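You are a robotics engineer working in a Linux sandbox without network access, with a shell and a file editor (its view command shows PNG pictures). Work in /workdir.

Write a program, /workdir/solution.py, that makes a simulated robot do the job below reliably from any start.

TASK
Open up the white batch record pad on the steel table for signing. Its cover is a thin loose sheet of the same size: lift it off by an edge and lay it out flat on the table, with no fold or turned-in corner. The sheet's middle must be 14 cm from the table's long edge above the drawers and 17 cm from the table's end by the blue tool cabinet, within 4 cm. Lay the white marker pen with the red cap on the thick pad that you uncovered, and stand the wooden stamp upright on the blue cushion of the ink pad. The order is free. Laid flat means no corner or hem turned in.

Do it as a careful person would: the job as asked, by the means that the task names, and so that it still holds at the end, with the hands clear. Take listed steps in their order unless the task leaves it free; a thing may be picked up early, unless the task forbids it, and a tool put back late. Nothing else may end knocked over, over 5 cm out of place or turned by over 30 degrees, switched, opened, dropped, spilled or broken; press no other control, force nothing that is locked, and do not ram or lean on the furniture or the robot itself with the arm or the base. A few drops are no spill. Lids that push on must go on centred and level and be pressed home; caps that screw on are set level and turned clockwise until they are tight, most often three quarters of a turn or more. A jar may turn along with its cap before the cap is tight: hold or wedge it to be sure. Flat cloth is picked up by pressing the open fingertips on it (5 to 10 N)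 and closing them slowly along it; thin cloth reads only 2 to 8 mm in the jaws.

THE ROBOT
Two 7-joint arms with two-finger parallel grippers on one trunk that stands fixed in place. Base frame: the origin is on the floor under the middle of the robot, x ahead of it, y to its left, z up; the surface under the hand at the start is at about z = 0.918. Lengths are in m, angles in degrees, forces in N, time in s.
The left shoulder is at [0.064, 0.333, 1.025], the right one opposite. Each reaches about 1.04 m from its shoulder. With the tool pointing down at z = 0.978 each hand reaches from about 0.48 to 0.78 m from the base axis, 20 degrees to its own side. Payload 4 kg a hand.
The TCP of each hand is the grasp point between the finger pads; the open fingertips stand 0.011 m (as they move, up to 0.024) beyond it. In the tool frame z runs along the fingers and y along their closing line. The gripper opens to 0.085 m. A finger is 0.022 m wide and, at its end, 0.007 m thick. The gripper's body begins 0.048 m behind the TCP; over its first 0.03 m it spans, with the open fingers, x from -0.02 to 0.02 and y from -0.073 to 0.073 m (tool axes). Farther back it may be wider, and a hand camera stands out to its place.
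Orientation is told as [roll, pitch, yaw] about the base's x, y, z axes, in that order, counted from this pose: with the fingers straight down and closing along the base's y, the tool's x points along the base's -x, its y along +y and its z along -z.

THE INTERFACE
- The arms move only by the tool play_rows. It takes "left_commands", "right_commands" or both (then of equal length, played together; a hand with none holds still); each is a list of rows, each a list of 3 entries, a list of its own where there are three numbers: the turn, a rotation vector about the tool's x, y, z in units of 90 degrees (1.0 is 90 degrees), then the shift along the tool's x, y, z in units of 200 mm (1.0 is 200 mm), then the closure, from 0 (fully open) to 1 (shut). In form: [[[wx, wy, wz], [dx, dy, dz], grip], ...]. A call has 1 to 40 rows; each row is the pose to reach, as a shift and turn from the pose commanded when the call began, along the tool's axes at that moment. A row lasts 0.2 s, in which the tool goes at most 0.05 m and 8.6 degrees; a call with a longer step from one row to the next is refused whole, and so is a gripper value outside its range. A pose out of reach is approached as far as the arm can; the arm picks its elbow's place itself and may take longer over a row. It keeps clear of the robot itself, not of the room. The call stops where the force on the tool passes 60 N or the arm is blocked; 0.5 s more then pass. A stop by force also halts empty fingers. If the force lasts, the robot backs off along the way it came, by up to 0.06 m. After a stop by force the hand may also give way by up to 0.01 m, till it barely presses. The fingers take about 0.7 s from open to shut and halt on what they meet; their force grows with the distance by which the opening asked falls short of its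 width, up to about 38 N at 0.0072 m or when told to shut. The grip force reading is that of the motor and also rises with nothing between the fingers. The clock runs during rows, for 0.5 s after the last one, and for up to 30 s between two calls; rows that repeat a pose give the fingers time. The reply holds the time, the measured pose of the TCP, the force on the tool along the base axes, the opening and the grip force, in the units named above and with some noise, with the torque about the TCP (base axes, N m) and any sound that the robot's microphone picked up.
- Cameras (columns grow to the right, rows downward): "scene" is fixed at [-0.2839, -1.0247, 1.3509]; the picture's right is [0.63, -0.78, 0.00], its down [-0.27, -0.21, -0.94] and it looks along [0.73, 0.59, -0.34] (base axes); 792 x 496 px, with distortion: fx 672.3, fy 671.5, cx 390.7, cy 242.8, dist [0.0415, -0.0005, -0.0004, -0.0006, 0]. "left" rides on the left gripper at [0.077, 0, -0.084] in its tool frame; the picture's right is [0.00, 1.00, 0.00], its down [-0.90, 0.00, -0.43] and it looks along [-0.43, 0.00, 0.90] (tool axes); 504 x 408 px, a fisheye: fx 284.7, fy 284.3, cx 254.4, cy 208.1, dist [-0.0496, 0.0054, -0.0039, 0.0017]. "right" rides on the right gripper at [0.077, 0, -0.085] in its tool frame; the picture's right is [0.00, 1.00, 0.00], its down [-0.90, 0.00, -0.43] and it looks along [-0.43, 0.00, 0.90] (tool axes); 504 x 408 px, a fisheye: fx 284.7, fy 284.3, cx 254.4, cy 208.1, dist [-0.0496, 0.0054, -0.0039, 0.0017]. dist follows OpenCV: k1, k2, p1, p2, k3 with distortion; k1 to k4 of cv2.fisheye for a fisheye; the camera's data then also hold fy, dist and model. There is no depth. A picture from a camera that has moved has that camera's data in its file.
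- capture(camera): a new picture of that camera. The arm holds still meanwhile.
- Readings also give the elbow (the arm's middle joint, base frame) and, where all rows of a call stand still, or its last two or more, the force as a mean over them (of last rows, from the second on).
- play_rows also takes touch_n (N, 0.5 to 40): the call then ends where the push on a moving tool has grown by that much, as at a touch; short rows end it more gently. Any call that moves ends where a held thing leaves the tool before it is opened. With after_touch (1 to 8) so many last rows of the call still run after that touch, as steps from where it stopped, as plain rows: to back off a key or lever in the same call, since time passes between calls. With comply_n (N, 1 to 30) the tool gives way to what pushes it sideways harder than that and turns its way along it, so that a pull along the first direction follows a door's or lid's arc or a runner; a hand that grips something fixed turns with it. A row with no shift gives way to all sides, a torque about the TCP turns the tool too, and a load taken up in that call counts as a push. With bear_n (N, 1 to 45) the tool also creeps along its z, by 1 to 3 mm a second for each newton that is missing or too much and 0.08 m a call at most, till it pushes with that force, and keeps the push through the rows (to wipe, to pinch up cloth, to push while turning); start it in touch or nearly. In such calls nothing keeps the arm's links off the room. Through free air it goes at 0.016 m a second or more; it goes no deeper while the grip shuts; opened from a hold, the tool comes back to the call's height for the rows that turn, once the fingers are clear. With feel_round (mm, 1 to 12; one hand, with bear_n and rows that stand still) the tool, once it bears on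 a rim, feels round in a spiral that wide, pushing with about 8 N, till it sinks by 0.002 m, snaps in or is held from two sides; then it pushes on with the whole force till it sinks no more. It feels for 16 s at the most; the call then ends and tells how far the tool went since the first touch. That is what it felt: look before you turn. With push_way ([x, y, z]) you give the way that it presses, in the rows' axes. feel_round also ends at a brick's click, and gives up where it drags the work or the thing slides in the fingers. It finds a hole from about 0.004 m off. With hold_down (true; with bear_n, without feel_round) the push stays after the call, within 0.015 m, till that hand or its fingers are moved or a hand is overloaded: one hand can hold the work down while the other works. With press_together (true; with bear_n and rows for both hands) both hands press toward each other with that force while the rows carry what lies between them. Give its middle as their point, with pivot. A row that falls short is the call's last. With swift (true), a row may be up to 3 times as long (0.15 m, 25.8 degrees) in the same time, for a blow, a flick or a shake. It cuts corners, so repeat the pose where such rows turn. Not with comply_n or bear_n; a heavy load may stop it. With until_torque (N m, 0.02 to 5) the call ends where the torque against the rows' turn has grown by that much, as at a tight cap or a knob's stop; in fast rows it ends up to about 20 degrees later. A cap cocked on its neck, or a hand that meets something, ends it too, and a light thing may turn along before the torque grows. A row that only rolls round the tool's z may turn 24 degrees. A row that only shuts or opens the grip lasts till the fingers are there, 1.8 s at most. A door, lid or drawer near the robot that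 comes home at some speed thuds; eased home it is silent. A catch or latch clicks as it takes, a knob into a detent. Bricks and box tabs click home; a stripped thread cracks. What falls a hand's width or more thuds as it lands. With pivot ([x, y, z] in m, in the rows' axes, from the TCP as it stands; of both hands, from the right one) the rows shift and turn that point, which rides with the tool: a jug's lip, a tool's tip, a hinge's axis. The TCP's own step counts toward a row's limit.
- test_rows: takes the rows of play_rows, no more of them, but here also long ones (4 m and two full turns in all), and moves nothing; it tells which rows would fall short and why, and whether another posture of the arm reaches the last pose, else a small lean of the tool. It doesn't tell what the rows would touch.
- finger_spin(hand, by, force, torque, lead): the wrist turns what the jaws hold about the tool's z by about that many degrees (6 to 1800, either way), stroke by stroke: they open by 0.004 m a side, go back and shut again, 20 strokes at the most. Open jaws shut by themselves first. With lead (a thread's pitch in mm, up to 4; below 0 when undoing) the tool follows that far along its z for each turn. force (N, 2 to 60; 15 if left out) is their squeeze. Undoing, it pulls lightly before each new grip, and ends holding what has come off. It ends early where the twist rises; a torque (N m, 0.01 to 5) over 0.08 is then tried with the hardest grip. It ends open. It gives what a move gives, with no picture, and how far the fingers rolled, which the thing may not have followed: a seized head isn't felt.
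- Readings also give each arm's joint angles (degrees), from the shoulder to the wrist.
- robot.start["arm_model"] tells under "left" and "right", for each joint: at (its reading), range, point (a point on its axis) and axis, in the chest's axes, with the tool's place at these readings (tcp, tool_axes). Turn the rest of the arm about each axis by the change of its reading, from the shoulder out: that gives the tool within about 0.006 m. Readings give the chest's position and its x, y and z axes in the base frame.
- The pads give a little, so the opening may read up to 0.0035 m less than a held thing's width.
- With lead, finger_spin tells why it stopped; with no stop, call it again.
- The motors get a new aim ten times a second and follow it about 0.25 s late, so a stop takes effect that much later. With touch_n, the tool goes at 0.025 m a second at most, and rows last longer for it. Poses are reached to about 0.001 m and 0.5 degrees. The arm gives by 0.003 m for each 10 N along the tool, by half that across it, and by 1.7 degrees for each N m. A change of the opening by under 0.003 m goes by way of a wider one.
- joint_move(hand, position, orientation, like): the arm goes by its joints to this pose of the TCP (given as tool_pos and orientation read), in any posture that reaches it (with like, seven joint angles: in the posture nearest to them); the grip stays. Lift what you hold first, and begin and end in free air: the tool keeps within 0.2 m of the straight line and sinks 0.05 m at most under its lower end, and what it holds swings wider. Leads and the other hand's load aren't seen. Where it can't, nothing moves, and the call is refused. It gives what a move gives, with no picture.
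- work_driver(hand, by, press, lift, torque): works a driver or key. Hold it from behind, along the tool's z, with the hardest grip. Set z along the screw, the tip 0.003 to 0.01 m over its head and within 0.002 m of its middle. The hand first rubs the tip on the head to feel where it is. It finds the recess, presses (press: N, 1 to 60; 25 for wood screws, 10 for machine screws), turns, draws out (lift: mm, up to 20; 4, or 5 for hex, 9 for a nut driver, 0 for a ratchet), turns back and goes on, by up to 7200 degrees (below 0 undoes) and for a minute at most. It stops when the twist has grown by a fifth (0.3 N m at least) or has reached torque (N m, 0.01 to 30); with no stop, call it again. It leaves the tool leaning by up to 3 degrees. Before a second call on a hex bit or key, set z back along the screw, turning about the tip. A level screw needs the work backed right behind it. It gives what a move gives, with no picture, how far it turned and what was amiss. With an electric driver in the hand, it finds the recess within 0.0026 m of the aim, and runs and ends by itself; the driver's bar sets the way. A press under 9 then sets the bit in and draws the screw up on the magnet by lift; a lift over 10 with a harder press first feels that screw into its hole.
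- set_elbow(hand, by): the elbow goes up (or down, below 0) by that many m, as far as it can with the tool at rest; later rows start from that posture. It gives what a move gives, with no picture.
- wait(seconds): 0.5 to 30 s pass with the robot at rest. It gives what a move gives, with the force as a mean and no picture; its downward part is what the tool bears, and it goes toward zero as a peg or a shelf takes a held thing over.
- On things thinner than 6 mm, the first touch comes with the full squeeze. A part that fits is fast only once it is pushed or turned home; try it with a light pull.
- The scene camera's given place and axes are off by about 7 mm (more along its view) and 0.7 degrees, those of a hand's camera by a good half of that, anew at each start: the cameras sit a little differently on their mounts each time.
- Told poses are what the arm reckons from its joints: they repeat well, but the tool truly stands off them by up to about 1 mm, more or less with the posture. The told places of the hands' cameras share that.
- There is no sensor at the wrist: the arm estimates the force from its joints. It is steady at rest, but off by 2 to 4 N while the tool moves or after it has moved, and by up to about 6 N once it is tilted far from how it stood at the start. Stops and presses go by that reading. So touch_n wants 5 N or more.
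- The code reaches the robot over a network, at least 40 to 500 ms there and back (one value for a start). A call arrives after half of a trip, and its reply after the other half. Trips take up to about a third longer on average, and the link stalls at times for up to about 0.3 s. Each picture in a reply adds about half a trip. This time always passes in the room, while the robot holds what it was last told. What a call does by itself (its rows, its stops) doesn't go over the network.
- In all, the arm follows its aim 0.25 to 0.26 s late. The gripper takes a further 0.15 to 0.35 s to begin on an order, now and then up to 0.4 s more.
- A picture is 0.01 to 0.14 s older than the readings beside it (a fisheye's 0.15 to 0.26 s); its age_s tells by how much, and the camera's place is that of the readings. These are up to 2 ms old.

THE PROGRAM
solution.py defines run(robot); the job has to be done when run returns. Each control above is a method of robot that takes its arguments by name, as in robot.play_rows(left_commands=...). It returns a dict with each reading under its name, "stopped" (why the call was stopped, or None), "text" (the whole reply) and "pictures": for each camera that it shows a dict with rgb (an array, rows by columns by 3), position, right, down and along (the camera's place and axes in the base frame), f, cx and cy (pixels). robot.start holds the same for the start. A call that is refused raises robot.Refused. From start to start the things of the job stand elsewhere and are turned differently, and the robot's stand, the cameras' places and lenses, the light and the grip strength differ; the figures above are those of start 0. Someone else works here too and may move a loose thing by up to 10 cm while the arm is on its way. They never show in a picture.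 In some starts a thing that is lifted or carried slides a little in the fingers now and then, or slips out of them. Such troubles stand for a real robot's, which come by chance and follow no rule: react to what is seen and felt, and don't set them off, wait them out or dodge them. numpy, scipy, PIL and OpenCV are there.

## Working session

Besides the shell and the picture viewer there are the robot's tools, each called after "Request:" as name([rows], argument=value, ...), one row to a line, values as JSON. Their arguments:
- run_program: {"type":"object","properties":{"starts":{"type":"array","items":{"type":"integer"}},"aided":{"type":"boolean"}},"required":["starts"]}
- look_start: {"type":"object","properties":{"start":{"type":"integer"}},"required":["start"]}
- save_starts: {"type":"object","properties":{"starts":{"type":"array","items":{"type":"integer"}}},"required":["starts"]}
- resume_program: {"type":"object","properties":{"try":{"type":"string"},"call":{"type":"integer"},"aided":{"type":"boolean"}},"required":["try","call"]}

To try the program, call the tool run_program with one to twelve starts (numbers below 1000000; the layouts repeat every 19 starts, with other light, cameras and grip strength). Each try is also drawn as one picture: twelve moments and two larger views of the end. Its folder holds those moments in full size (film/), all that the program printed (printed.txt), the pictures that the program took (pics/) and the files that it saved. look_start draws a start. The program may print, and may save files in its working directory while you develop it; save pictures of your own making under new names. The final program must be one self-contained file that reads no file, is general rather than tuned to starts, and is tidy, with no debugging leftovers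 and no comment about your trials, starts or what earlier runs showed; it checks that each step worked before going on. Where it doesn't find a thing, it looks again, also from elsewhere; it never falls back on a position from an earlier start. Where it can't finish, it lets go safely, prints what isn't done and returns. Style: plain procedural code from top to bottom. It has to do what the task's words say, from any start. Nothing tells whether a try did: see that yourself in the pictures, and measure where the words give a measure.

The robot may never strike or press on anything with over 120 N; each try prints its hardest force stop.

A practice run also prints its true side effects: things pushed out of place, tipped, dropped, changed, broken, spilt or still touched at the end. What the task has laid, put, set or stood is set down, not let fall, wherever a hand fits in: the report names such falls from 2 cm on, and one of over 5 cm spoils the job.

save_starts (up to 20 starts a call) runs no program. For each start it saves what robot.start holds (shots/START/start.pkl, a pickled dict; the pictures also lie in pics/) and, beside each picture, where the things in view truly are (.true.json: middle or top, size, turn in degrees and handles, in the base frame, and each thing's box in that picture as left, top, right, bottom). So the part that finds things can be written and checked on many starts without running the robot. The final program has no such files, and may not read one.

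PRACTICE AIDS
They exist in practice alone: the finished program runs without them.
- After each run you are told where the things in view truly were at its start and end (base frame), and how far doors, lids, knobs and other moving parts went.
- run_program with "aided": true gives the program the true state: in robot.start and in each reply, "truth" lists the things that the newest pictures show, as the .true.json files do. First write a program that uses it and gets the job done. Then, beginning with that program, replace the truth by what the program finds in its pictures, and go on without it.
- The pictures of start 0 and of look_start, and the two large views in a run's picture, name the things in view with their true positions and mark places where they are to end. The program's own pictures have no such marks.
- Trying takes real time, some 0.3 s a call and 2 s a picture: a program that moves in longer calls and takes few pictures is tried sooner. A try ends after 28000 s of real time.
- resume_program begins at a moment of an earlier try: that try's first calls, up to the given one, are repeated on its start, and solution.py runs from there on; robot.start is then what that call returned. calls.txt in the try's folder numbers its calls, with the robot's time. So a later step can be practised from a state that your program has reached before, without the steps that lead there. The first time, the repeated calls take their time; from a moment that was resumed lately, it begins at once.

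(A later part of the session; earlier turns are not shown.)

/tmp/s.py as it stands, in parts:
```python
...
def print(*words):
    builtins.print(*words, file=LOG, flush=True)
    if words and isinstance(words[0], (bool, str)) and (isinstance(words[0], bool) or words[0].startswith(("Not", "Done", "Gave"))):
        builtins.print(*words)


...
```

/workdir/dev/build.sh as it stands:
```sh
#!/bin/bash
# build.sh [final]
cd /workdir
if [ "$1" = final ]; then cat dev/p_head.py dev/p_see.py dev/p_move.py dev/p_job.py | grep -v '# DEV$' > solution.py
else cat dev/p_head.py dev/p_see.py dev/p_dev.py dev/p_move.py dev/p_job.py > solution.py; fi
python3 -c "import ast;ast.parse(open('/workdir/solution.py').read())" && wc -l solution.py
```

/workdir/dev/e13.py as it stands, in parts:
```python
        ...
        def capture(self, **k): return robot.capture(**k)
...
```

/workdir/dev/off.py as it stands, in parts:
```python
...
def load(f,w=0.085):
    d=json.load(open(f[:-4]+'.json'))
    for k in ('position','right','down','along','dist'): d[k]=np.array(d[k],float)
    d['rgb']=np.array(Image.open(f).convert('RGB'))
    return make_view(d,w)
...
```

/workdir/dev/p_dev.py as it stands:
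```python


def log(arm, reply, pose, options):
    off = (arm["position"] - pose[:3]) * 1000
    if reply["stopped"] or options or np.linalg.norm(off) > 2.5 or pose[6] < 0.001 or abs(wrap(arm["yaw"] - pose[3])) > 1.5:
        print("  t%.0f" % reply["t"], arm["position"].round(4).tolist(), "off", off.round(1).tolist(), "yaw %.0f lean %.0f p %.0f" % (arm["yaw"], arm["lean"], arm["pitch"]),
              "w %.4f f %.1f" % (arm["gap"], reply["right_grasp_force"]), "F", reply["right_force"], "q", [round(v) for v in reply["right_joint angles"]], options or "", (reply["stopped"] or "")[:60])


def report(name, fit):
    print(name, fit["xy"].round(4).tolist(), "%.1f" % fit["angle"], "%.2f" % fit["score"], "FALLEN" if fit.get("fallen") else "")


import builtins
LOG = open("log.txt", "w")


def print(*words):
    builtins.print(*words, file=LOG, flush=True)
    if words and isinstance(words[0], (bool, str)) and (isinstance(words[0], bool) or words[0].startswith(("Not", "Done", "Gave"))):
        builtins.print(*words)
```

Request:
run_program(starts=[200,201,202,203,204,205,206,207,208,209])

```text
start 200: the program ran to its end; ended at 214 s after 124 calls; force stops 0; side effects: none; picture: runs/041_start200/film.png
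truly, at the start (base frame, m): batch record sheet middle [0.42, -0.53, 0.925], its own corners [[0.368, -0.456, 0.925], [0.368, -0.604, 0.925], [0.473, -0.604, 0.925], [0.473, -0.456, 0.925]], 100% lying open; steel table top [0.52, -0.02, 0.918], turned 0.0 degrees; marker pen middle [0.315, -0.35, 0.927], turned 86.0 degrees; batch record pad middle [0.42, -0.53, 0.921], turned 90.0 degrees; rubber stamp middle [0.377, -0.281, 0.957], turned -153.0 degrees; ink pad top [0.481, -0.142, 0.932], turned -6.0 degrees; gold cap middle [0.61, -0.04, 1.007], turned -103.0 degrees; ink pad middle [0.485, -0.106, 0.926], turned -6.0 degrees; sample bottle middle [0.61, -0.04, 0.964], turned -103.0 degrees; gold cap middle [0.621, 0.08, 1.007], turned -75.0 degrees; reject bottle middle [0.621, 0.08, 0.964], turned -75.0 degrees; gold cap middle [0.709, 0.029, 1.007], turned -75.0 degrees; start button middle [0.607, -0.415, 0.982], slid to -0.0 (shut 0.0, open 0.004); stop button middle [0.607, -0.48, 0.982], slid to -0.0 (shut 0.0, open 0.004); sample bottle middle [0.709, 0.029, 0.964], turned -75.0 degrees; gold cap middle [0.63, 0.209, 1.007], turned -99.0 degrees
truly, at the end (base frame, m): batch record sheet middle [0.422, -0.745, 0.918], its own corners [[0.371, -0.67, 0.918], [0.369, -0.818, 0.918], [0.474, -0.82, 0.918], [0.476, -0.672, 0.918]], 100% lying open; steel table top [0.52, -0.02, 0.918], turned 0.0 degrees; marker pen middle [0.421, -0.533, 0.935], turned 90.0 degrees; batch record pad middle [0.42, -0.53, 0.921], turned 90.0 degrees; rubber stamp middle [0.483, -0.142, 0.971], turned 178.0 degrees; ink pad top [0.481, -0.142, 0.932], turned -6.0 degrees; jog button middle [0.607, -0.545, 0.982], slid to -0.0 (shut 0.0, open 0.004); stop button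 middle [0.607, -0.48, 0.982], slid to -0.0 (shut 0.0, open 0.004); counter reset button middle [0.607, -0.61, 0.982], slid to -0.0 (shut 0.0, open 0.004); start button middle [0.607, -0.415, 0.982], slid to -0.0 (shut 0.0, open 0.004); carton belt switch middle [0.609, -0.67, 0.986], turned to 0.0 degrees (shut 0.0, open 90.0); direction switch middle [0.695, -0.515, 0.986], turned to 0.0 degrees (shut 0.0, open 90.0); speed dial middle [0.695, -0.425, 0.986], turned to 45.0 degrees (shut 0.0, open 90.0); gold cap middle [0.612, 0.321, 1.007], turned -114.0 degrees; emergency stop middle [0.619, -0.79, 1.005], slid to 0.0 (shut 0.0, open 0.008); gold cap middle [0.63, 0.209, 1.007], turned -99.0 degrees
truly, parts that move: start button slides from 0 (shut) to 4 (open) mm: -0 at the start, -0 to -0 on the way, -0 at the end; stop button slides from 0 (shut) to 4 (open) mm: -0 at the start, -0 to -0 on the way, -0 at the end; jog button slides from 0 (shut) to 4 (open) mm: -0 at the start, -0 to -0 on the way, -0 at the end; counter reset button slides from 0 (shut) to 4 (open) mm: -0 at the start, -0 to -0 on the way, -0 at the end; speed dial turns from 0 (shut) to 90 (open) degrees: 45 at the start, 45 to 45 on the way, 45 at the end; direction switch turns from 0 (shut) to 90 (open) degrees: 0 at the start, 0 to 0 on the way, 0 at the end; carton belt switch turns from 0 (shut) to 90 (open) degrees: 0 at the start, 0 to 0 on the way, 0 at the end; emergency stop slides from 0 (shut) to 8 (open) mm: 0 at the start, 0 to 0 on the way, 0 at the end
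Done: the cover lies flat in its place
Done: the stamp stands on the cushion
Done: the marker lies on the open pad

start 201: the program ran to its end; ended at 636 s after 340 calls; force stops 0; side effects: none; picture: runs/041_start201/film.png
truly, at the start (base frame, m): batch record sheet middle [0.42, -0.53, 0.925], its own corners [[0.368, -0.456, 0.925], [0.368, -0.604, 0.925], [0.473, -0.604, 0.925], [0.473, -0.456, 0.925]], 100% lying open; steel table top [0.52, -0.02, 0.918], turned 0.0 degrees; marker pen middle [0.443, -0.343, 0.927], turned -154.0 degrees; batch record pad middle [0.42, -0.53, 0.921], turned 90.0 degrees; rubber stamp middle [0.656, -0.314, 0.957], turned -108.0 degrees; ink pad top [0.509, -0.211, 0.932], turned 48.0 degrees; gold cap middle [0.61, -0.04, 1.007], turned -103.0 degrees; gold cap middle [0.621, 0.08, 1.007], turned -75.0 degrees; sample bottle middle [0.61, -0.04, 0.964], turned -103.0 degrees; ink pad middle [0.482, -0.187, 0.926], turned 48.0 degrees; reject bottle middle [0.621, 0.08, 0.964], turned -75.0 degrees; start button middle [0.607, -0.415, 0.982], slid to -0.0 (shut 0.0, open 0.004); stop button middle [0.607, -0.48, 0.982], slid to -0.0 (shut 0.0, open 0.004); gold cap middle [0.709, 0.029, 1.007], turned -75.0 degrees; gold cap middle [0.63, 0.209, 1.007], turned -99.0 degrees; jog button middle [0.607, -0.545, 0.982], slid to -0.0 (shut 0.0, open 0.004)
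truly, at the end (base frame, m): batch record sheet middle [0.424, -0.749, 0.918], its own corners [[0.372, -0.675, 0.918], [0.37, -0.822, 0.918], [0.475, -0.824, 0.918], [0.477, -0.676, 0.918]], 100% lying open; steel table top [0.52, -0.02, 0.918], turned 0.0 degrees; marker pen middle [0.443, -0.343, 0.927], turned -154.0 degrees; batch record pad middle [0.42, -0.53, 0.921], turned 90.0 degrees; rubber stamp middle [0.51, -0.211, 0.971], turned -132.0 degrees; ink pad top [0.509, -0.211, 0.932], turned 48.0 degrees; start button middle [0.607, -0.415, 0.982], slid to -0.0 (shut 0.0, open 0.004); stop button middle [0.607, -0.48, 0.982], slid to -0.0 (shut 0.0, open 0.004); ink pad middle [0.482, -0.187, 0.926], turned 48.0 degrees; jog button middle [0.607, -0.545, 0.982], slid to -0.0 (shut 0.0, open 0.004); speed dial middle [0.695, -0.425, 0.986], turned to 45.0 degrees (shut 0.0, open 90.0); gold cap middle [0.612, 0.321, 1.007], turned -114.0 degrees; direction switch middle [0.695, -0.515, 0.986], turned to 0.0 degrees (shut 0.0, open 90.0); gold cap middle [0.63, 0.209, 1.007], turned -99.0 degrees; gold cap middle [0.596, 0.471, 1.011], turned -89.0 degrees; counter reset button middle [0.607, -0.61, 0.982], slid to -0.0 (shut 0.0, open 0.004)
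truly, parts that move: start button slides from 0 (shut) to 4 (open) mm: -0 at the start, -0 to -0 on the way, -0 at the end; stop button slides from 0 (shut) to 4 (open) mm: -0 at the start, -0 to -0 on the way, -0 at the end; jog button slides from 0 (shut) to 4 (open) mm: -0 at the start, -0 to -0 on the way, -0 at the end; counter reset button slides from 0 (shut) to 4 (open) mm: -0 at the start, -0 to -0 on the way, -0 at the end; speed dial turns from 0 (shut) to 90 (open) degrees: 45 at the start, 45 to 45 on the way, 45 at the end; direction switch turns from 0 (shut) to 90 (open) degrees: 0 at the start, 0 to 0 on the way, 0 at the end; carton belt switch turns from 0 (shut) to 90 (open) degrees: 0 at the start, 0 to 0 on the way, 0 at the end; emergency stop slides from 0 (shut) to 8 (open) mm: 0 at the start, 0 to 0 on the way, 0 at the end
Done: the cover lies flat in its place
Done: the stamp stands on the cushion
Not done: the marker lies on the open pad

start 202: the program ran to its end; ended at 196 s after 108 calls; force stops 0; side effects: none; picture: runs/041_start202/film.png
truly, at the start (base frame, m): batch record sheet middle [0.37, -0.58, 0.925], its own corners [[0.318, -0.506, 0.925], [0.318, -0.654, 0.925], [0.423, -0.654, 0.925], [0.423, -0.506, 0.925]], 100% lying open; steel table top [0.47, -0.07, 0.918], turned 0.0 degrees; marker pen middle [0.43, -0.36, 0.927], turned -85.0 degrees; batch record pad middle [0.37, -0.58, 0.921], turned 90.0 degrees; rubber stamp middle [0.346, -0.331, 0.957], turned 34.0 degrees; ink pad top [0.343, -0.036, 0.932], turned 83.0 degrees; gold cap middle [0.571, 0.03, 1.007], turned -75.0 degrees; gold cap middle [0.56, -0.09, 1.007], turned -103.0 degrees; reject bottle middle [0.571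, 0.03, 0.964], turned -75.0 degrees; sample bottle middle [0.56, -0.09, 0.964], turned -103.0 degrees; gold cap middle [0.659, -0.021, 1.007], turned -75.0 degrees; gold cap middle [0.58, 0.159, 1.007], turned -99.0 degrees; start button middle [0.557, -0.465, 0.982], slid to -0.0 (shut 0.0, open 0.004); ink pad middle [0.307, -0.031, 0.926], turned 83.0 degrees; gold cap middle [0.671, 0.109, 1.007], turned -108.0 degrees; sample bottle middle [0.659, -0.021, 0.964], turned -75.0 degrees
truly, at the end (base frame, m): batch record sheet middle [0.372, -0.797, 0.918], its own corners [[0.322, -0.722, 0.918], [0.316, -0.869, 0.918], [0.421, -0.873, 0.918], [0.427, -0.725, 0.918]], 100% lying open; steel table top [0.47, -0.07, 0.918], turned 0.0 degrees; marker pen middle [0.368, -0.583, 0.934], turned -89.0 degrees; batch record pad middle [0.37, -0.58, 0.921], turned 90.0 degrees; rubber stamp middle [0.342, -0.037, 0.971], turned 81.0 degrees; ink pad top [0.343, -0.036, 0.932], turned 83.0 degrees; jog button middle [0.557, -0.595, 0.982], slid to -0.0 (shut 0.0, open 0.004); stop button middle [0.557, -0.53, 0.982], slid to -0.0 (shut 0.0, open 0.004); counter reset button middle [0.557, -0.66, 0.982], slid to -0.0 (shut 0.0, open 0.004); start button middle [0.557, -0.465, 0.982], slid to -0.0 (shut 0.0, open 0.004); carton belt switch middle [0.559, -0.72, 0.986], turned to 0.0 degrees (shut 0.0, open 90.0); direction switch middle [0.645, -0.565, 0.986], turned to 0.0 degrees (shut 0.0, open 90.0); gold cap middle [0.562, 0.271, 1.007], turned -114.0 degrees; speed dial middle [0.645, -0.475, 0.986], turned to 45.0 degrees (shut 0.0, open 90.0); gold cap middle [0.546, 0.421, 1.011], turned -89.0 degrees; emergency stop middle [0.569, -0.84, 1.005], slid to 0.0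 (shut 0.0, open 0.008)
truly, parts that move: start button slides from 0 (shut) to 4 (open) mm: -0 at the start, -0 to -0 on the way, -0 at the end; stop button slides from 0 (shut) to 4 (open) mm: -0 at the start, -0 to -0 on the way, -0 at the end; jog button slides from 0 (shut) to 4 (open) mm: -0 at the start, -0 to -0 on the way, -0 at the end; speed dial turns from 0 (shut) to 90 (open) degrees: 45 at the start, 45 to 45 on the way, 45 at the end; direction switch turns from 0 (shut) to 90 (open) degrees: 0 at the start, 0 to 0 on the way, 0 at the end; counter reset button slides from 0 (shut) to 4 (open) mm: -0 at the start, -0 to -0 on the way, -0 at the end; carton belt switch turns from 0 (shut) to 90 (open) degrees: 0 at the start, 0 to 0 on the way, 0 at the end; emergency stop slides from 0 (shut) to 8 (open) mm: 0 at the start, 0 to 0 on the way, 0 at the end
Done: the cover lies flat in its place
Done: the stamp stands on the cushion
Done: the marker lies on the open pad

start 203: the program ran to its end; ended at 242 s after 141 calls; force stops 0; side effects: none; picture: runs/041_start203/film.png
truly, at the start (base frame, m): batch record sheet middle [0.42, -0.63, 0.925], its own corners [[0.368, -0.556, 0.925], [0.368, -0.704, 0.925], [0.473, -0.704, 0.925], [0.473, -0.556, 0.925]], 100% lying open; steel table top [0.52, -0.12, 0.918], turned 0.0 degrees; marker pen middle [0.368, -0.445, 0.927], turned 136.0 degrees; batch record pad middle [0.42, -0.63, 0.921], turned 90.0 degrees; rubber stamp middle [0.626, -0.335, 0.957], turned 4.0 degrees; ink pad top [0.381, -0.182, 0.932], turned -113.0 degrees; gold cap middle [0.621, -0.02, 1.007], turned -75.0 degrees; gold cap middle [0.61, -0.14, 1.007], turned -103.0 degrees; start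 button middle [0.607, -0.515, 0.982], slid to -0.0 (shut 0.0, open 0.004); reject bottle middle [0.621, -0.02, 0.964], turned -75.0 degrees; stop button middle [0.607, -0.58, 0.982], slid to -0.0 (shut 0.0, open 0.004); sample bottle middle [0.61, -0.14, 0.964], turned -103.0 degrees; gold cap middle [0.63, 0.109, 1.007], turned -99.0 degrees; ink pad middle [0.414, -0.196, 0.926], turned -113.0 degrees; gold cap middle [0.709, -0.071, 1.007], turned -75.0 degrees; jog button middle [0.607, -0.645, 0.982], slid to -0.0 (shut 0.0, open 0.004)
truly, at the end (base frame, m): batch record sheet middle [0.42, -0.847, 0.918], its own corners [[0.369, -0.772, 0.918], [0.367, -0.92, 0.918], [0.472, -0.921, 0.918], [0.474, -0.773, 0.918]], 100% lying open; steel table top [0.52, -0.12, 0.918], turned 0.0 degrees; marker pen middle [0.42, -0.634, 0.935], turned 89.0 degrees; batch record pad middle [0.42, -0.63, 0.921], turned 90.0 degrees; rubber stamp middle [0.385, -0.183, 0.971], turned 66.0 degrees; ink pad top [0.381, -0.182, 0.932], turned -113.0 degrees; jog button middle [0.607, -0.645, 0.982], slid to -0.0 (shut 0.0, open 0.004); stop button middle [0.607, -0.58, 0.982], slid to -0.0 (shut 0.0, open 0.004); counter reset button middle [0.607, -0.71, 0.982], slid to -0.0 (shut 0.0, open 0.004); start button middle [0.607, -0.515, 0.982], slid to -0.0 (shut 0.0, open 0.004); carton belt switch middle [0.609, -0.77, 0.986], turned to 0.0 degrees (shut 0.0, open 90.0); direction switch middle [0.695, -0.615, 0.986], turned to 0.0 degrees (shut 0.0, open 90.0); speed dial middle [0.695, -0.525, 0.986], turned to 45.0 degrees (shut 0.0, open 90.0); gold cap middle [0.596, 0.371, 1.011], turned -89.0 degrees; emergency stop middle [0.619, -0.89, 1.005], slid to 0.0 (shut 0.0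, open 0.008); gold cap middle [0.612, 0.221, 1.007], turned -114.0 degrees
truly, parts that move: start button slides from 0 (shut) to 4 (open) mm: -0 at the start, -0 to -0 on the way, -0 at the end; stop button slides from 0 (shut) to 4 (open) mm: -0 at the start, -0 to -0 on the way, -0 at the end; jog button slides from 0 (shut) to 4 (open) mm: -0 at the start, -0 to -0 on the way, -0 at the end; speed dial turns from 0 (shut) to 90 (open) degrees: 45 at the start, 45 to 45 on the way, 45 at the end; counter reset button slides from 0 (shut) to 4 (open) mm: -0 at the start, -0 to -0 on the way, -0 at the end; direction switch turns from 0 (shut) to 90 (open) degrees: 0 at the start, 0 to 0 on the way, 0 at the end; carton belt switch turns from 0 (shut) to 90 (open) degrees: 0 at the start, 0 to 0 on the way, 0 at the end; emergency stop slides from 0 (shut) to 8 (open) mm: 0 at the start, 0 to 0 on the way, 0 at the end
Done: the cover lies flat in its place
Done: the stamp stands on the cushion
Done: the marker lies on the open pad

start 204: the program ran to its end; ended at 230 s after 109 calls; force stops 0; side effects: none; picture: runs/041_start204/film.png
truly, at the start (base frame, m): batch record sheet middle [0.47, -0.58, 0.925], its own corners [[0.418, -0.506, 0.925], [0.418, -0.654, 0.925], [0.523, -0.654, 0.925], [0.523, -0.506, 0.925]], 100% lying open; steel table top [0.57, -0.07, 0.918], turned 0.0 degrees; marker pen middle [0.63, -0.25, 0.927], turned -6.0 degrees; batch record pad middle [0.47, -0.58, 0.921], turned 90.0 degrees; rubber stamp middle [0.477, -0.457, 0.957], turned -43.0 degrees; ink pad top [0.436, -0.27, 0.932], turned 43.0 degrees; gold cap middle [0.66, -0.09, 1.007], turned -103.0 degrees; gold cap middle [0.671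, 0.03, 1.007], turned -75.0 degrees; sample bottle middle [0.66, -0.09, 0.964], turned -103.0 degrees; reject bottle middle [0.671, 0.03, 0.964], turned -75.0 degrees; start button middle [0.657, -0.465, 0.982], slid to -0.0 (shut 0.0, open 0.004); stop button middle [0.657, -0.53, 0.982], slid to -0.0 (shut 0.0, open 0.004); ink pad middle [0.411, -0.244, 0.926], turned 43.0 degrees; jog button middle [0.657, -0.595, 0.982], slid to -0.0 (shut 0.0, open 0.004); gold cap middle [0.68, 0.159, 1.007], turned -99.0 degrees; gold cap middle [0.759, -0.021, 1.007], turned -75.0 degrees
truly, at the end (base frame, m): batch record sheet middle [0.471, -0.801, 0.919], its own corners [[0.419, -0.727, 0.918], [0.417, -0.875, 0.919], [0.522, -0.876, 0.918], [0.524, -0.728, 0.918]], 100% lying open; steel table top [0.57, -0.07, 0.918], turned 0.0 degrees; marker pen middle [0.468, -0.584, 0.934], turned -90.0 degrees; batch record pad middle [0.469, -0.58, 0.921], turned 90.0 degrees; rubber stamp middle [0.435, -0.27, 0.971], turned 44.0 degrees; ink pad top [0.436, -0.27, 0.932], turned 43.0 degrees; jog button middle [0.657, -0.595, 0.982], slid to -0.0 (shut 0.0, open 0.004); stop button middle [0.657, -0.53, 0.982], slid to -0.0 (shut 0.0, open 0.004); counter reset button middle [0.657, -0.66, 0.982], slid to -0.0 (shut 0.0, open 0.004); start button middle [0.657, -0.465, 0.982], slid to -0.0 (shut 0.0, open 0.004); carton belt switch middle [0.659, -0.72, 0.986], turned to 0.0 degrees (shut 0.0, open 90.0); direction switch middle [0.745, -0.565, 0.986], turned to 0.0 degrees (shut 0.0, open 90.0); speed dial middle [0.745, -0.475, 0.986], turned to 45.0 degrees (shut 0.0, open 90.0); emergency stop middle [0.669, -0.84, 1.005], slid to 0.0 (shut 0.0, open 0.008); ink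 pad middle [0.411, -0.244, 0.926], turned 43.0 degrees; gold cap middle [0.662, 0.271, 1.007], turned -114.0 degrees
truly, parts that move: start button slides from 0 (shut) to 4 (open) mm: -0 at the start, -0 to -0 on the way, -0 at the end; stop button slides from 0 (shut) to 4 (open) mm: -0 at the start, -0 to -0 on the way, -0 at the end; jog button slides from 0 (shut) to 4 (open) mm: -0 at the start, -0 to -0 on the way, -0 at the end; counter reset button slides from 0 (shut) to 4 (open) mm: -0 at the start, -0 to -0 on the way, -0 at the end; speed dial turns from 0 (shut) to 90 (open) degrees: 45 at the start, 45 to 45 on the way, 45 at the end; carton belt switch turns from 0 (shut) to 90 (open) degrees: 0 at the start, 0 to 0 on the way, 0 at the end; right table drawer slides from 0 (shut) to 300 (open) mm: 0 at the start, 0 to 0 on the way, 0 at the end; direction switch turns from 0 (shut) to 90 (open) degrees: 0 at the start, 0 to 0 on the way, 0 at the end
Done: the cover lies flat in its place
Done: the stamp stands on the cushion
Done: the marker lies on the open pad

start 205: the program ran to its end; ended at 205 s after 108 calls; force stops 0; side effects: none; picture: runs/041_start205/film.png
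truly, at the start (base frame, m): batch record sheet middle [0.42, -0.58, 0.925], its own corners [[0.368, -0.506, 0.925], [0.368, -0.654, 0.925], [0.473, -0.654, 0.925], [0.473, -0.506, 0.925]], 100% lying open; steel table top [0.52, -0.07, 0.918], turned 0.0 degrees; marker pen middle [0.371, -0.431, 0.927], turned -153.0 degrees; batch record pad middle [0.42, -0.58, 0.921], turned 90.0 degrees; rubber stamp middle [0.628, -0.178, 0.957], turned 132.0 degrees; ink pad top [0.472, -0.113, 0.932], turned -32.0 degrees; ink pad middle [0.491, -0.082, 0.926], turned -32.0 degrees; gold cap middle [0.61, -0.09, 1.007], turned -103.0 degrees; sample bottle middle [0.61, -0.09, 0.964], turned -103.0 degrees; gold cap middle [0.621, 0.03, 1.007], turned -75.0 degrees; reject bottle middle [0.621, 0.03, 0.964], turned -75.0 degrees; gold cap middle [0.709, -0.021, 1.007], turned -75.0 degrees; gold cap middle [0.63, 0.159, 1.007], turned -99.0 degrees; sample bottle middle [0.709, -0.021, 0.964], turned -75.0 degrees; white bottle middle [0.63, 0.159, 0.964], turned -99.0 degrees; start button middle [0.607, -0.465, 0.982], slid to -0.0 (shut 0.0, open 0.004)
truly, at the end (base frame, m): batch record sheet middle [0.42, -0.799, 0.918], its own corners [[0.37, -0.724, 0.918], [0.366, -0.872, 0.918], [0.471, -0.875, 0.918], [0.475, -0.727, 0.918]], 100% lying open; steel table top [0.52, -0.07, 0.918], turned 0.0 degrees; marker pen middle [0.418, -0.576, 0.934], turned -90.0 degrees; batch record pad middle [0.42, -0.58, 0.921], turned 90.0 degrees; rubber stamp middle [0.472, -0.113, 0.971], turned 147.0 degrees; ink pad top [0.472, -0.113, 0.932], turned -32.0 degrees; jog button middle [0.607, -0.595, 0.982], slid to -0.0 (shut 0.0, open 0.004); stop button middle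 [0.607, -0.53, 0.982], slid to -0.0 (shut 0.0, open 0.004); counter reset button middle [0.607, -0.66, 0.982], slid to -0.0 (shut 0.0, open 0.004); start button middle [0.607, -0.465, 0.982], slid to -0.0 (shut 0.0, open 0.004); carton belt switch middle [0.609, -0.72, 0.986], turned to 0.0 degrees (shut 0.0, open 90.0); direction switch middle [0.695, -0.565, 0.986], turned to 0.0 degrees (shut 0.0, open 90.0); speed dial middle [0.695, -0.475, 0.986], turned to 45.0 degrees (shut 0.0, open 90.0); gold cap middle [0.612, 0.271, 1.007], turned -114.0 degrees; right table drawer middle [0.432, -0.5, 0.761], slid to 0.0 (shut 0.0, open 0.3); emergency stop middle [0.619, -0.84, 1.005], slid to 0.0 (shut 0.0, open 0.008)
truly, parts that move: start button slides from 0 (shut) to 4 (open) mm: -0 at the start, -0 to -0 on the way, -0 at the end; stop button slides from 0 (shut) to 4 (open) mm: -0 at the start, -0 to -0 on the way, -0 at the end; speed dial turns from 0 (shut) to 90 (open) degrees: 45 at the start, 45 to 45 on the way, 45 at the end; jog button slides from 0 (shut) to 4 (open) mm: -0 at the start, -0 to -0 on the way, -0 at the end; direction switch turns from 0 (shut) to 90 (open) degrees: 0 at the start, 0 to 0 on the way, 0 at the end; counter reset button slides from 0 (shut) to 4 (open) mm: -0 at the start, -0 to -0 on the way, -0 at the end; carton belt switch turns from 0 (shut) to 90 (open) degrees: 0 at the start, 0 to 0 on the way, 0 at the end; emergency stop slides from 0 (shut) to 8 (open) mm: 0 at the start, 0 to 0 on the way, 0 at the end
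Done: the cover lies flat in its place
Done: the stamp stands on the cushion
Done: the marker lies on the open pad

start 206: the program ran to its end; ended at 403 s after 241 calls; force stops 0; side effects: none; picture: runs/041_start206/film.png
truly, at the start (base frame, m): batch record sheet middle [0.37, -0.58, 0.925], its own corners [[0.318, -0.506, 0.925], [0.318, -0.654, 0.925], [0.423, -0.654, 0.925], [0.423, -0.506, 0.925]], 100% lying open; steel table top [0.47, -0.07, 0.918], turned 0.0 degrees; marker pen middle [0.346, -0.404, 0.927], turned -58.0 degrees; batch record pad middle [0.37, -0.58, 0.921], turned 90.0 degrees; rubber stamp middle [0.659, -0.358, 0.957], turned 60.0 degrees; ink pad top [0.387, -0.157, 0.932], turned 48.0 degrees; ink pad middle [0.36, -0.133, 0.926], turned 48.0 degrees; gold cap middle [0.56, -0.09, 1.007], turned -103.0 degrees; gold cap middle [0.571, 0.03, 1.007], turned -75.0 degrees; sample bottle middle [0.56, -0.09, 0.964], turned -103.0 degrees; reject bottle middle [0.571, 0.03, 0.964], turned -75.0 degrees; gold cap middle [0.659, -0.021, 1.007], turned -75.0 degrees; sample bottle middle [0.659, -0.021, 0.964], turned -75.0 degrees; white bottle middle [0.58, 0.159, 0.964], turned -99.0 degrees; gold cap middle [0.671, 0.109, 1.007], turned -108.0 degrees; white bottle middle [0.671, 0.109, 0.964], turned -108.0 degrees
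truly, at the end (base frame, m): batch record sheet middle [0.463, -0.194, 0.926], its own corners [[0.448, -0.105, 0.94], [0.552, -0.207, 0.918], [0.479, -0.282, 0.918], [0.375, -0.181, 0.942]], 100% lying open; steel table top [0.47, -0.07, 0.918], turned 0.0 degrees; marker pen middle [0.346, -0.404, 0.927], turned -58.0 degrees; batch record pad middle [0.37, -0.58, 0.921], turned 90.0 degrees; rubber stamp middle [0.659, -0.358, 0.957], turned 60.0 degrees; ink pad top [0.387, -0.157, 0.932], turned 48.0 degrees; emergency stop middle [0.569, -0.84, 1.005], slid to 0.0 (shut 0.0, open 0.008); carton belt switch middle [0.559, -0.72, 0.986], turned to 0.0 degrees (shut 0.0, open 90.0); counter reset button middle [0.557, -0.66, 0.982], slid to -0.0 (shut 0.0, open 0.004); jog button middle [0.557, -0.595, 0.982], slid to -0.0 (shut 0.0, open 0.004); main switch middle [0.645, -0.84, 0.985], turned to 90.0 degrees (shut 0.0, open 90.0); gold cap middle [0.562, 0.271, 1.007], turned -114.0 degrees; gold cap middle [0.546, 0.421, 1.011], turned -89.0 degrees; stop button middle [0.557, -0.53, 0.982], slid to -0.0 (shut 0.0, open 0.004); white bottle middle [0.562, 0.271, 0.964], turned -114.0 degrees; gold cap middle [0.604, 0.418, 1.011], turned -96.0 degrees
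truly, parts that move: start button slides from 0 (shut) to 4 (open) mm: -0 at the start, -0 to -0 on the way, -0 at the end; stop button slides from 0 (shut) to 4 (open) mm: -0 at the start, -0 to -0 on the way, -0 at the end; speed dial turns from 0 (shut) to 90 (open) degrees: 45 at the start, 45 to 45 on the way, 45 at the end; jog button slides from 0 (shut) to 4 (open) mm: -0 at the start, -0 to -0 on the way, -0 at the end; direction switch turns from 0 (shut) to 90 (open) degrees: 0 at the start, 0 to 0 on the way, 0 at the end; counter reset button slides from 0 (shut) to 4 (open) mm: -0 at the start, -0 to -0 on the way, -0 at the end; carton belt switch turns from 0 (shut) to 90 (open) degrees: 0 at the start, 0 to 0 on the way, 0 at the end; emergency stop slides from 0 (shut) to 8 (open) mm: 0 at the start, 0 to 0 on the way, 0 at the end
Gave up a step: the cover was not found
Gave up a step: the ink pad was not found
Gave up a step: the cover was not found
Gave up a step: the ink pad was not found
Not done: the cover lies flat in its place
Not done: the stamp stands on the cushion
Not done: the marker lies on the open pad

start 207: the program ran to its end; ended at 206 s after 109 calls; force stops 0; side effects: none; picture: runs/041_start207/film.png
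truly, at the start (base frame, m): batch record sheet middle [0.37, -0.58, 0.925], its own corners [[0.318, -0.506, 0.925], [0.318, -0.654, 0.925], [0.423, -0.654, 0.925], [0.423, -0.506, 0.925]], 100% lying open; steel table top [0.47, -0.07, 0.918], turned 0.0 degrees; marker pen middle [0.474, -0.402, 0.927], turned 59.0 degrees; batch record pad middle [0.37, -0.58, 0.921], turned 90.0 degrees; rubber stamp middle [0.595, -0.188, 0.957], turned 115.0 degrees; ink pad top [0.392, -0.14, 0.932], turned 81.0 degrees; start button middle [0.557, -0.465, 0.982], slid to -0.0 (shut 0.0, open 0.004); stop button middle [0.557, -0.53, 0.982], slid to -0.0 (shut 0.0, open 0.004); gold cap middle [0.56, -0.09, 1.007], turned -103.0 degrees; gold cap middle [0.571, 0.03, 1.007], turned -75.0 degrees; jog button middle [0.557, -0.595, 0.982], slid to -0.0 (shut 0.0, open 0.004); speed dial middle [0.645, -0.475, 0.986], turned to 45.0 degrees (shut 0.0, open 90.0); sample bottle middle [0.56, -0.09, 0.964], turned -103.0 degrees; reject bottle middle [0.571, 0.03, 0.964], turned -75.0 degrees; counter reset button middle [0.557, -0.66, 0.982], slid to -0.0 (shut 0.0, open 0.004); gold cap middle [0.659, -0.021, 1.007], turned -75.0 degrees
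truly, at the end (base frame, m): batch record sheet middle [0.37, -0.8, 0.919], its own corners [[0.318, -0.726, 0.918], [0.318, -0.874, 0.919], [0.423, -0.874, 0.918], [0.423, -0.726, 0.918]], 100% lying open; steel table top [0.47, -0.07, 0.918], turned 0.0 degrees; marker pen middle [0.371, -0.583, 0.934], turned 89.0 degrees; batch record pad middle [0.37, -0.581, 0.921], turned 90.0 degrees; rubber stamp middle [0.391, -0.141, 0.971], turned 79.0 degrees; ink pad top [0.392, -0.14, 0.932], turned 81.0 degrees; jog button middle [0.557, -0.595, 0.982], slid to -0.0 (shut 0.0, open 0.004); stop button middle [0.557, -0.53, 0.982], slid to -0.0 (shut 0.0, open 0.004); counter reset button middle [0.557, -0.66, 0.982], slid to -0.0 (shut 0.0, open 0.004); start button middle [0.557, -0.465, 0.982], slid to -0.0 (shut 0.0, open 0.004); carton belt switch middle [0.559, -0.72, 0.986], turned to 0.0 degrees (shut 0.0, open 90.0); direction switch middle [0.645, -0.565, 0.986], turned to 0.0 degrees (shut 0.0, open 90.0); gold cap middle [0.562, 0.271, 1.007], turned -114.0 degrees; speed dial middle [0.645, -0.475, 0.986], turned to 45.0 degrees (shut 0.0, open 90.0); gold cap middle [0.546, 0.421, 1.011], turned -89.0 degrees; emergency stop middle [0.569, -0.84, 1.005], slid to 0.0 (shut 0.0, open 0.008)
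truly, parts that move: start button slides from 0 (shut) to 4 (open) mm: -0 at the start, -0 to -0 on the way, -0 at the end; stop button slides from 0 (shut) to 4 (open) mm: -0 at the start, -0 to -0 on the way, -0 at the end; jog button slides from 0 (shut) to 4 (open) mm: -0 at the start, -0 to -0 on the way, -0 at the end; speed dial turns from 0 (shut) to 90 (open) degrees: 45 at the start, 45 to 45 on the way, 45 at the end; counter reset button slides from 0 (shut) to 4 (open) mm: -0 at the start, -0 to -0 on the way, -0 at the end; direction switch turns from 0 (shut) to 90 (open) degrees: 0 at the start, 0 to 0 on the way, 0 at the end; carton belt switch turns from 0 (shut) to 90 (open) degrees: 0 at the start, 0 to 0 on the way, 0 at the end; emergency stop slides from 0 (shut) to 8 (open) mm: 0 at the start, 0 to 0 on the way, 0 at the end
Done: the cover lies flat in its place
Done: the stamp stands on the cushion
Done: the marker lies on the open pad

start 208: the program ran to its end; ended at 208 s after 108 calls; force stops 0; side effects: none; picture: runs/041_start208/film.png
truly, at the start (base frame, m): batch record sheet middle [0.37, -0.58, 0.925], its own corners [[0.318, -0.506, 0.925], [0.318, -0.654, 0.925], [0.423, -0.654, 0.925], [0.423, -0.506, 0.925]], 100% lying open; steel table top [0.47, -0.07, 0.918], turned 0.0 degrees; marker pen middle [0.275, -0.414, 0.927], turned -127.0 degrees; batch record pad middle [0.37, -0.58, 0.921], turned 90.0 degrees; rubber stamp middle [0.6, -0.324, 0.957], turned -147.0 degrees; ink pad top [0.321, -0.268, 0.932], turned -22.0 degrees; gold cap middle [0.56, -0.09, 1.007], turned -103.0 degrees; gold cap middle [0.571, 0.03, 1.007], turned -75.0 degrees; sample bottle middle [0.56,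 -0.09, 0.964], turned -103.0 degrees; ink pad middle [0.335, -0.234, 0.926], turned -22.0 degrees; reject bottle middle [0.571, 0.03, 0.964], turned -75.0 degrees; start button middle [0.557, -0.465, 0.982], slid to -0.0 (shut 0.0, open 0.004); stop button middle [0.557, -0.53, 0.982], slid to -0.0 (shut 0.0, open 0.004); gold cap middle [0.659, -0.021, 1.007], turned -75.0 degrees; jog button middle [0.557, -0.595, 0.982], slid to -0.0 (shut 0.0, open 0.004); gold cap middle [0.58, 0.159, 1.007], turned -99.0 degrees
truly, at the end (base frame, m): batch record sheet middle [0.374, -0.798, 0.918], its own corners [[0.322, -0.724, 0.918], [0.321, -0.872, 0.918], [0.426, -0.873, 0.918], [0.427, -0.725, 0.918]], 100% lying open; steel table top [0.47, -0.07, 0.918], turned 0.0 degrees; marker pen middle [0.367, -0.578, 0.934], turned -90.0 degrees; batch record pad middle [0.37, -0.58, 0.921], turned 90.0 degrees; rubber stamp middle [0.322, -0.269, 0.971], turned 157.0 degrees; ink pad top [0.321, -0.268, 0.932], turned -22.0 degrees; jog button middle [0.557, -0.595, 0.982], slid to -0.0 (shut 0.0, open 0.004); stop button middle [0.557, -0.53, 0.982], slid to -0.0 (shut 0.0, open 0.004); counter reset button middle [0.557, -0.66, 0.982], slid to -0.0 (shut 0.0, open 0.004); start button middle [0.557, -0.465, 0.982], slid to -0.0 (shut 0.0, open 0.004); carton belt switch middle [0.559, -0.72, 0.986], turned to 0.0 degrees (shut 0.0, open 90.0); direction switch middle [0.645, -0.565, 0.986], turned to 0.0 degrees (shut 0.0, open 90.0); gold cap middle [0.562, 0.271, 1.007], turned -114.0 degrees; speed dial middle [0.645, -0.475, 0.986], turned to 45.0 degrees (shut 0.0, open 90.0); gold cap middle [0.546, 0.421, 1.011], turned -89.0 degrees; emergency stop middle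 [0.569, -0.84, 1.005], slid to 0.0 (shut 0.0, open 0.008)
truly, parts that move: start button slides from 0 (shut) to 4 (open) mm: -0 at the start, -0 to -0 on the way, -0 at the end; stop button slides from 0 (shut) to 4 (open) mm: -0 at the start, -0 to -0 on the way, -0 at the end; jog button slides from 0 (shut) to 4 (open) mm: -0 at the start, -0 to -0 on the way, -0 at the end; speed dial turns from 0 (shut) to 90 (open) degrees: 45 at the start, 45 to 45 on the way, 45 at the end; direction switch turns from 0 (shut) to 90 (open) degrees: 0 at the start, 0 to 0 on the way, 0 at the end; counter reset button slides from 0 (shut) to 4 (open) mm: -0 at the start, -0 to -0 on the way, -0 at the end; carton belt switch turns from 0 (shut) to 90 (open) degrees: 0 at the start, 0 to 0 on the way, 0 at the end; emergency stop slides from 0 (shut) to 8 (open) mm: 0 at the start, 0 to 0 on the way, 0 at the end
Done: the cover lies flat in its place
Done: the stamp stands on the cushion
Done: the marker lies on the open pad

start 209: the program ran to its end; ended at 232 s after 124 calls; force stops 0; side effects: none; picture: runs/041_start209/film.png
truly, at the start (base frame, m): batch record sheet middle [0.37, -0.58, 0.925], its own corners [[0.318, -0.506, 0.925], [0.318, -0.654, 0.925], [0.423, -0.654, 0.925], [0.423, -0.506, 0.925]], 100% lying open; steel table top [0.47, -0.07, 0.918], turned 0.0 degrees; marker pen middle [0.315, -0.45, 0.927], turned -155.0 degrees; batch record pad middle [0.37, -0.58, 0.921], turned 90.0 degrees; rubber stamp middle [0.538, -0.203, 0.957], turned -113.0 degrees; ink pad top [0.407, -0.275, 0.932], turned 14.0 degrees; gold cap middle [0.56, -0.09, 1.007], turned -103.0 degrees; gold cap middle [0.571, 0.03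, 1.007], turned -75.0 degrees; sample bottle middle [0.56, -0.09, 0.964], turned -103.0 degrees; reject bottle middle [0.571, 0.03, 0.964], turned -75.0 degrees; gold cap middle [0.659, -0.021, 1.007], turned -75.0 degrees; gold cap middle [0.58, 0.159, 1.007], turned -99.0 degrees; start button middle [0.557, -0.465, 0.982], slid to -0.0 (shut 0.0, open 0.004); sample bottle middle [0.659, -0.021, 0.964], turned -75.0 degrees; gold cap middle [0.671, 0.109, 1.007], turned -108.0 degrees; ink pad middle [0.398, -0.24, 0.926], turned 14.0 degrees
truly, at the end (base frame, m): batch record sheet middle [0.373, -0.8, 0.919], its own corners [[0.322, -0.725, 0.918], [0.319, -0.873, 0.918], [0.424, -0.875, 0.918], [0.427, -0.727, 0.918]], 100% lying open; steel table top [0.47, -0.07, 0.918], turned 0.0 degrees; marker pen middle [0.371, -0.578, 0.934], turned -91.0 degrees; batch record pad middle [0.37, -0.58, 0.921], turned 90.0 degrees; rubber stamp middle [0.41, -0.275, 0.971], turned -166.0 degrees; ink pad top [0.407, -0.275, 0.932], turned 14.0 degrees; jog button middle [0.557, -0.595, 0.982], slid to -0.0 (shut 0.0, open 0.004); stop button middle [0.557, -0.53, 0.982], slid to -0.0 (shut 0.0, open 0.004); counter reset button middle [0.557, -0.66, 0.982], slid to -0.0 (shut 0.0, open 0.004); start button middle [0.557, -0.465, 0.982], slid to -0.0 (shut 0.0, open 0.004); carton belt switch middle [0.559, -0.72, 0.986], turned to 0.0 degrees (shut 0.0, open 90.0); direction switch middle [0.645, -0.565, 0.986], turned to 0.0 degrees (shut 0.0, open 90.0); gold cap middle [0.562, 0.271, 1.007], turned -114.0 degrees; speed dial middle [0.645, -0.475, 0.986], turned to 45.0 degrees (shut 0.0, open 90.0); gold cap middle [0.546, 0.421, 1.011], turned -89.0 degrees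; gold cap middle [0.58, 0.159, 1.007], turned -99.0 degrees
truly, parts that move: start button slides from 0 (shut) to 4 (open) mm: -0 at the start, -0 to -0 on the way, -0 at the end; stop button slides from 0 (shut) to 4 (open) mm: -0 at the start, -0 to -0 on the way, -0 at the end; jog button slides from 0 (shut) to 4 (open) mm: -0 at the start, -0 to -0 on the way, -0 at the end; speed dial turns from 0 (shut) to 90 (open) degrees: 45 at the start, 45 to 45 on the way, 45 at the end; direction switch turns from 0 (shut) to 90 (open) degrees: 0 at the start, 0 to 0 on the way, 0 at the end; counter reset button slides from 0 (shut) to 4 (open) mm: -0 at the start, -0 to -0 on the way, -0 at the end; carton belt switch turns from 0 (shut) to 90 (open) degrees: 0 at the start, 0 to 0 on the way, 0 at the end; emergency stop slides from 0 (shut) to 8 (open) mm: 0 at the start, 0 to 0 on the way, 0 at the end
Done: the cover lies flat in its place
Done: the stamp stands on the cushion
Done: the marker lies on the open pad
```

```bash
cd /workdir; cp solution.py dev/final_041.py; sed -n 52,75p runs/041_start206/calls.txt; ls runs/041_start206/film; ls runs/041_start206/pics | grep png | sed -n 22,36p | tr '\n' ' '
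```

```text
52 90.7 s play_rows
53 90.8 s capture
54 94.9 s play_rows
55 95.0 s capture
56 99.0 s play_rows
57 99.1 s capture
58 105.6 s play_rows
59 105.7 s capture
60 108.2 s play_rows
61 108.3 s capture
62 111.4 s play_rows
63 111.5 s capture
64 114.2 s play_rows
65 114.3 s capture
66 117.6 s play_rows
67 117.7 s capture
68 120.1 s play_rows
69 120.2 s capture
70 123.2 s play_rows
71 123.3 s capture
72 125.8 s play_rows
73 125.9 s capture
74 129.2 s play_rows
75 129.3 s capture
00_0s.png
01_20s.png
02_53s.png
03_84s.png
04_106s.png
05_126s.png
06_169s.png
07_198s.png
08_236s.png
09_280s.png
10_355s.png
11_403s.png
047_right.png 050_right.png 061_right.png 064_right.png 066_right.png 069_right.png 072_right.png 074_right.png 077_right.png 079_right.png 082_right.png 084_right.png 086_right.png 089_right.png 091_right.png 
```

View /workdir/runs/041_start206/film.png

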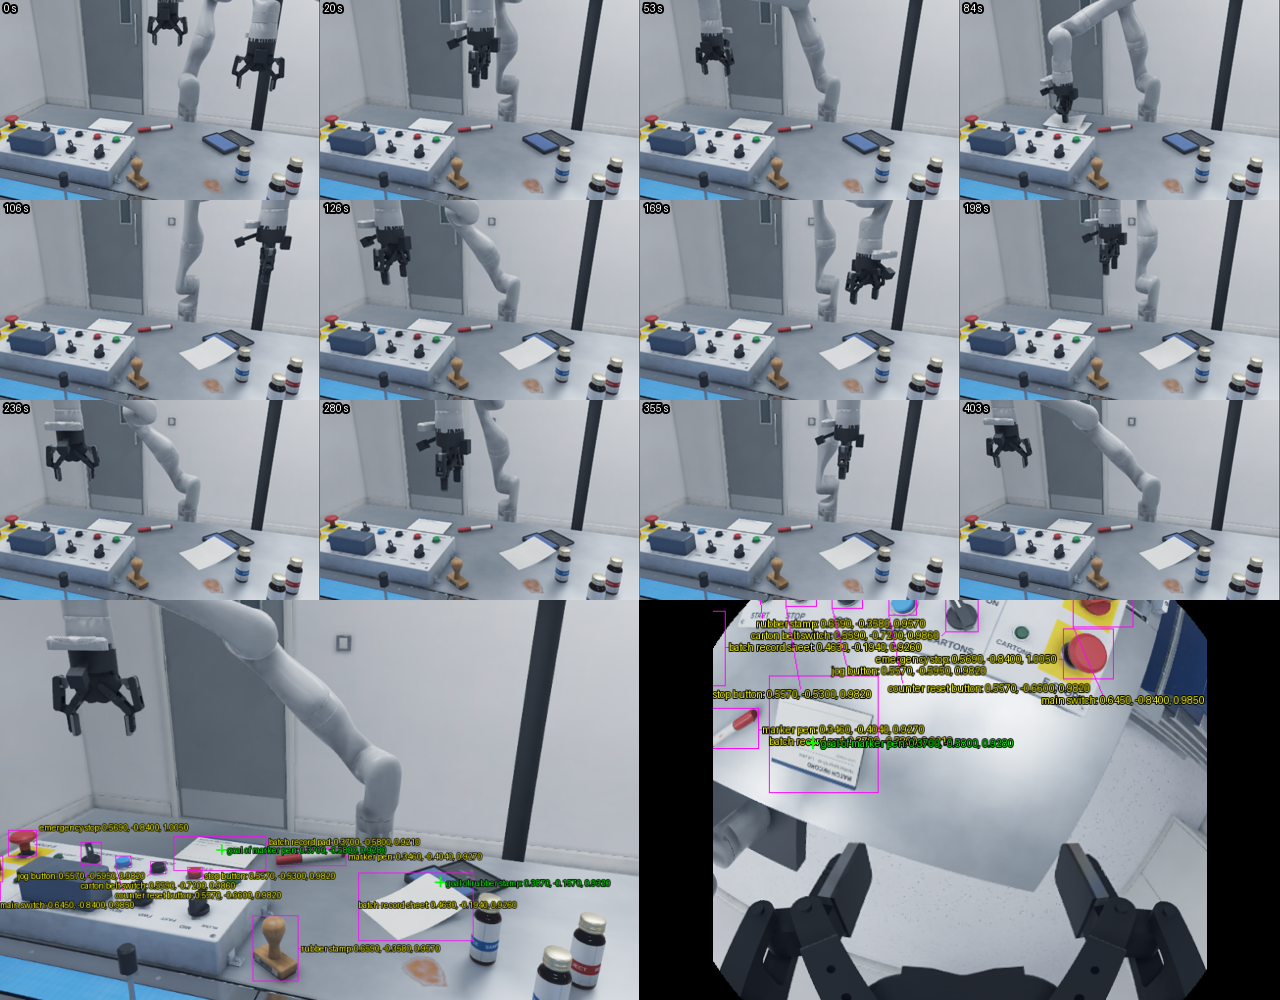

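```bash
cd /workdir; sed -n 40,53p runs/041_start206/calls.txt; python3 - <<'E'
from PIL import Image
import json
d='runs/041_start206/'
W=Image.new('RGB',(1512,816))
f=Image.open(d+'film/03_84s.png').convert('RGB'); print(f.size)
w,h=f.size
W.paste(f.crop((int(w*.18),int(h*.35),int(w*.52),int(h*.79))).resize((504,408),Image.LANCZOS),(0,0))
for i,n in enumerate(['050','061','064','066','069']):
    W.paste(Image.open(d+f'pics/{n}_right.png').convert('RGB'),(((i+1)%3)*504,((i+1)//3)*408))
    print(n, json.load(open(d+f'pics/{n}_right.json')).get('position'))
W.save('dev/m206.png')
E
```

```text
40 55.4 s capture
41 71.1 s play_rows
42 71.2 s capture
43 74.0 s play_rows
44 76.3 s play_rows
45 78.3 s play_rows
46 80.3 s play_rows
47 83.9 s play_rows
48 85.5 s play_rows
49 87.1 s play_rows
50 88.6 s play_rows
51 88.7 s capture
52 90.7 s play_rows
53 90.8 s capture
(640, 400)
050 [0.3665, -0.656, 1.1723]
061 [0.353, -0.6861, 1.1723]
064 [0.3527, -0.687, 1.2529]
066 [0.4289, -0.6088, 1.253]
069 [0.353, -0.5325, 1.2526]
```

View /workdir/dev/m206.png

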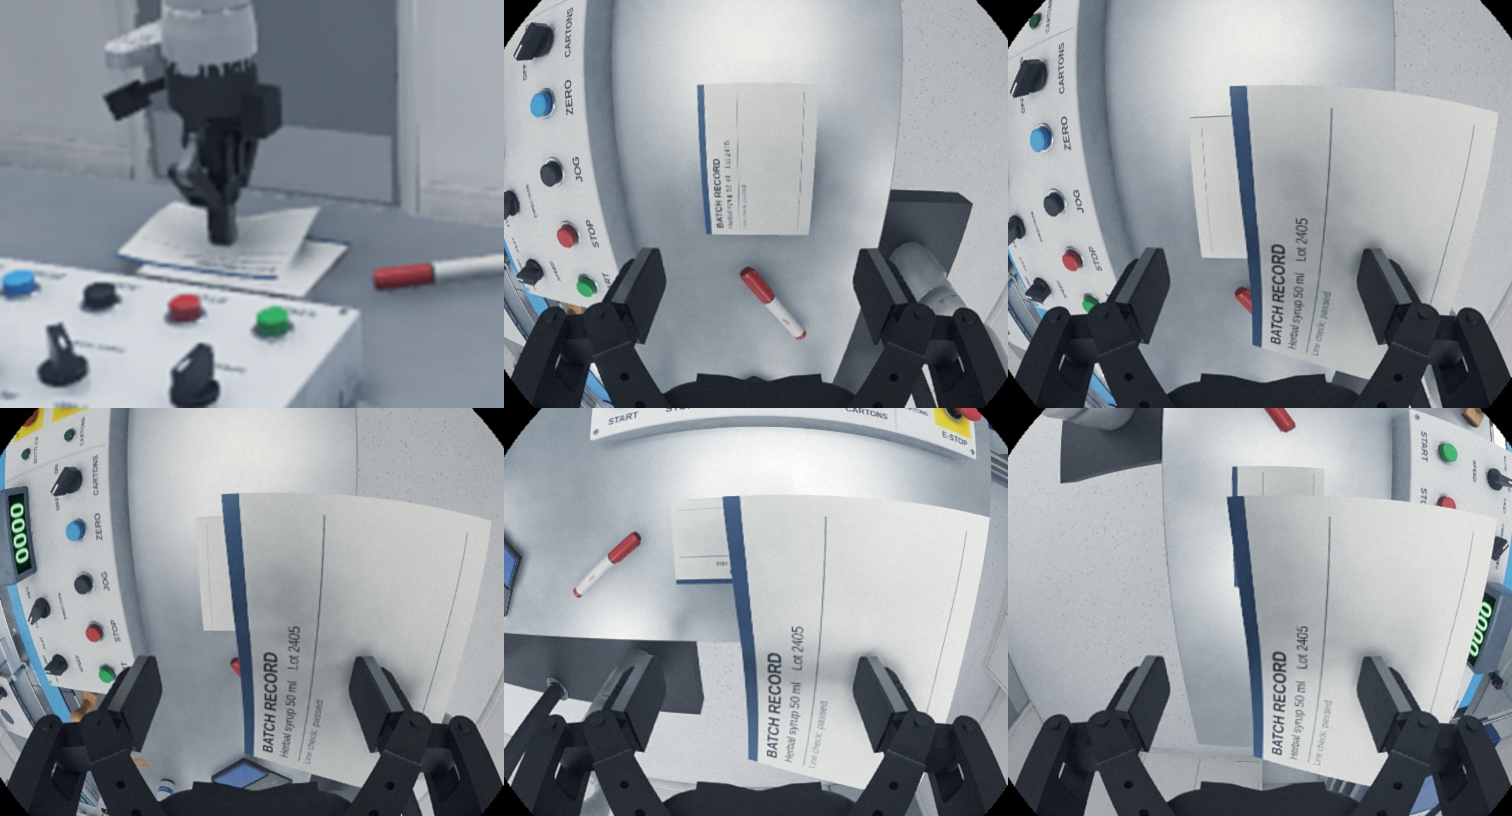

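```bash
cd /workdir
cat > dev/e22.py <<'E'

def run(robot):
    say = builtins.print
    s = robot.start
    say({k: s[k] for k in ("t", "right_tool_pos", "right_force", "right_grip_width", "right_grasp_force", "stopped")})
    r = robot.capture(camera="right")
    for t in r["truth"]:
        if t["name"].startswith("batch"):
            say({k: v for k, v in t.items() if k in ("name", "centre", "top_z", "own_corners", "size")})
    r = robot.wait(seconds=1)
    say(r["right_tool_pos"], r["right_force"])
E
dev/build.sh; cat dev/e22.py >> solution.py
```

```text
891 solution.py
```

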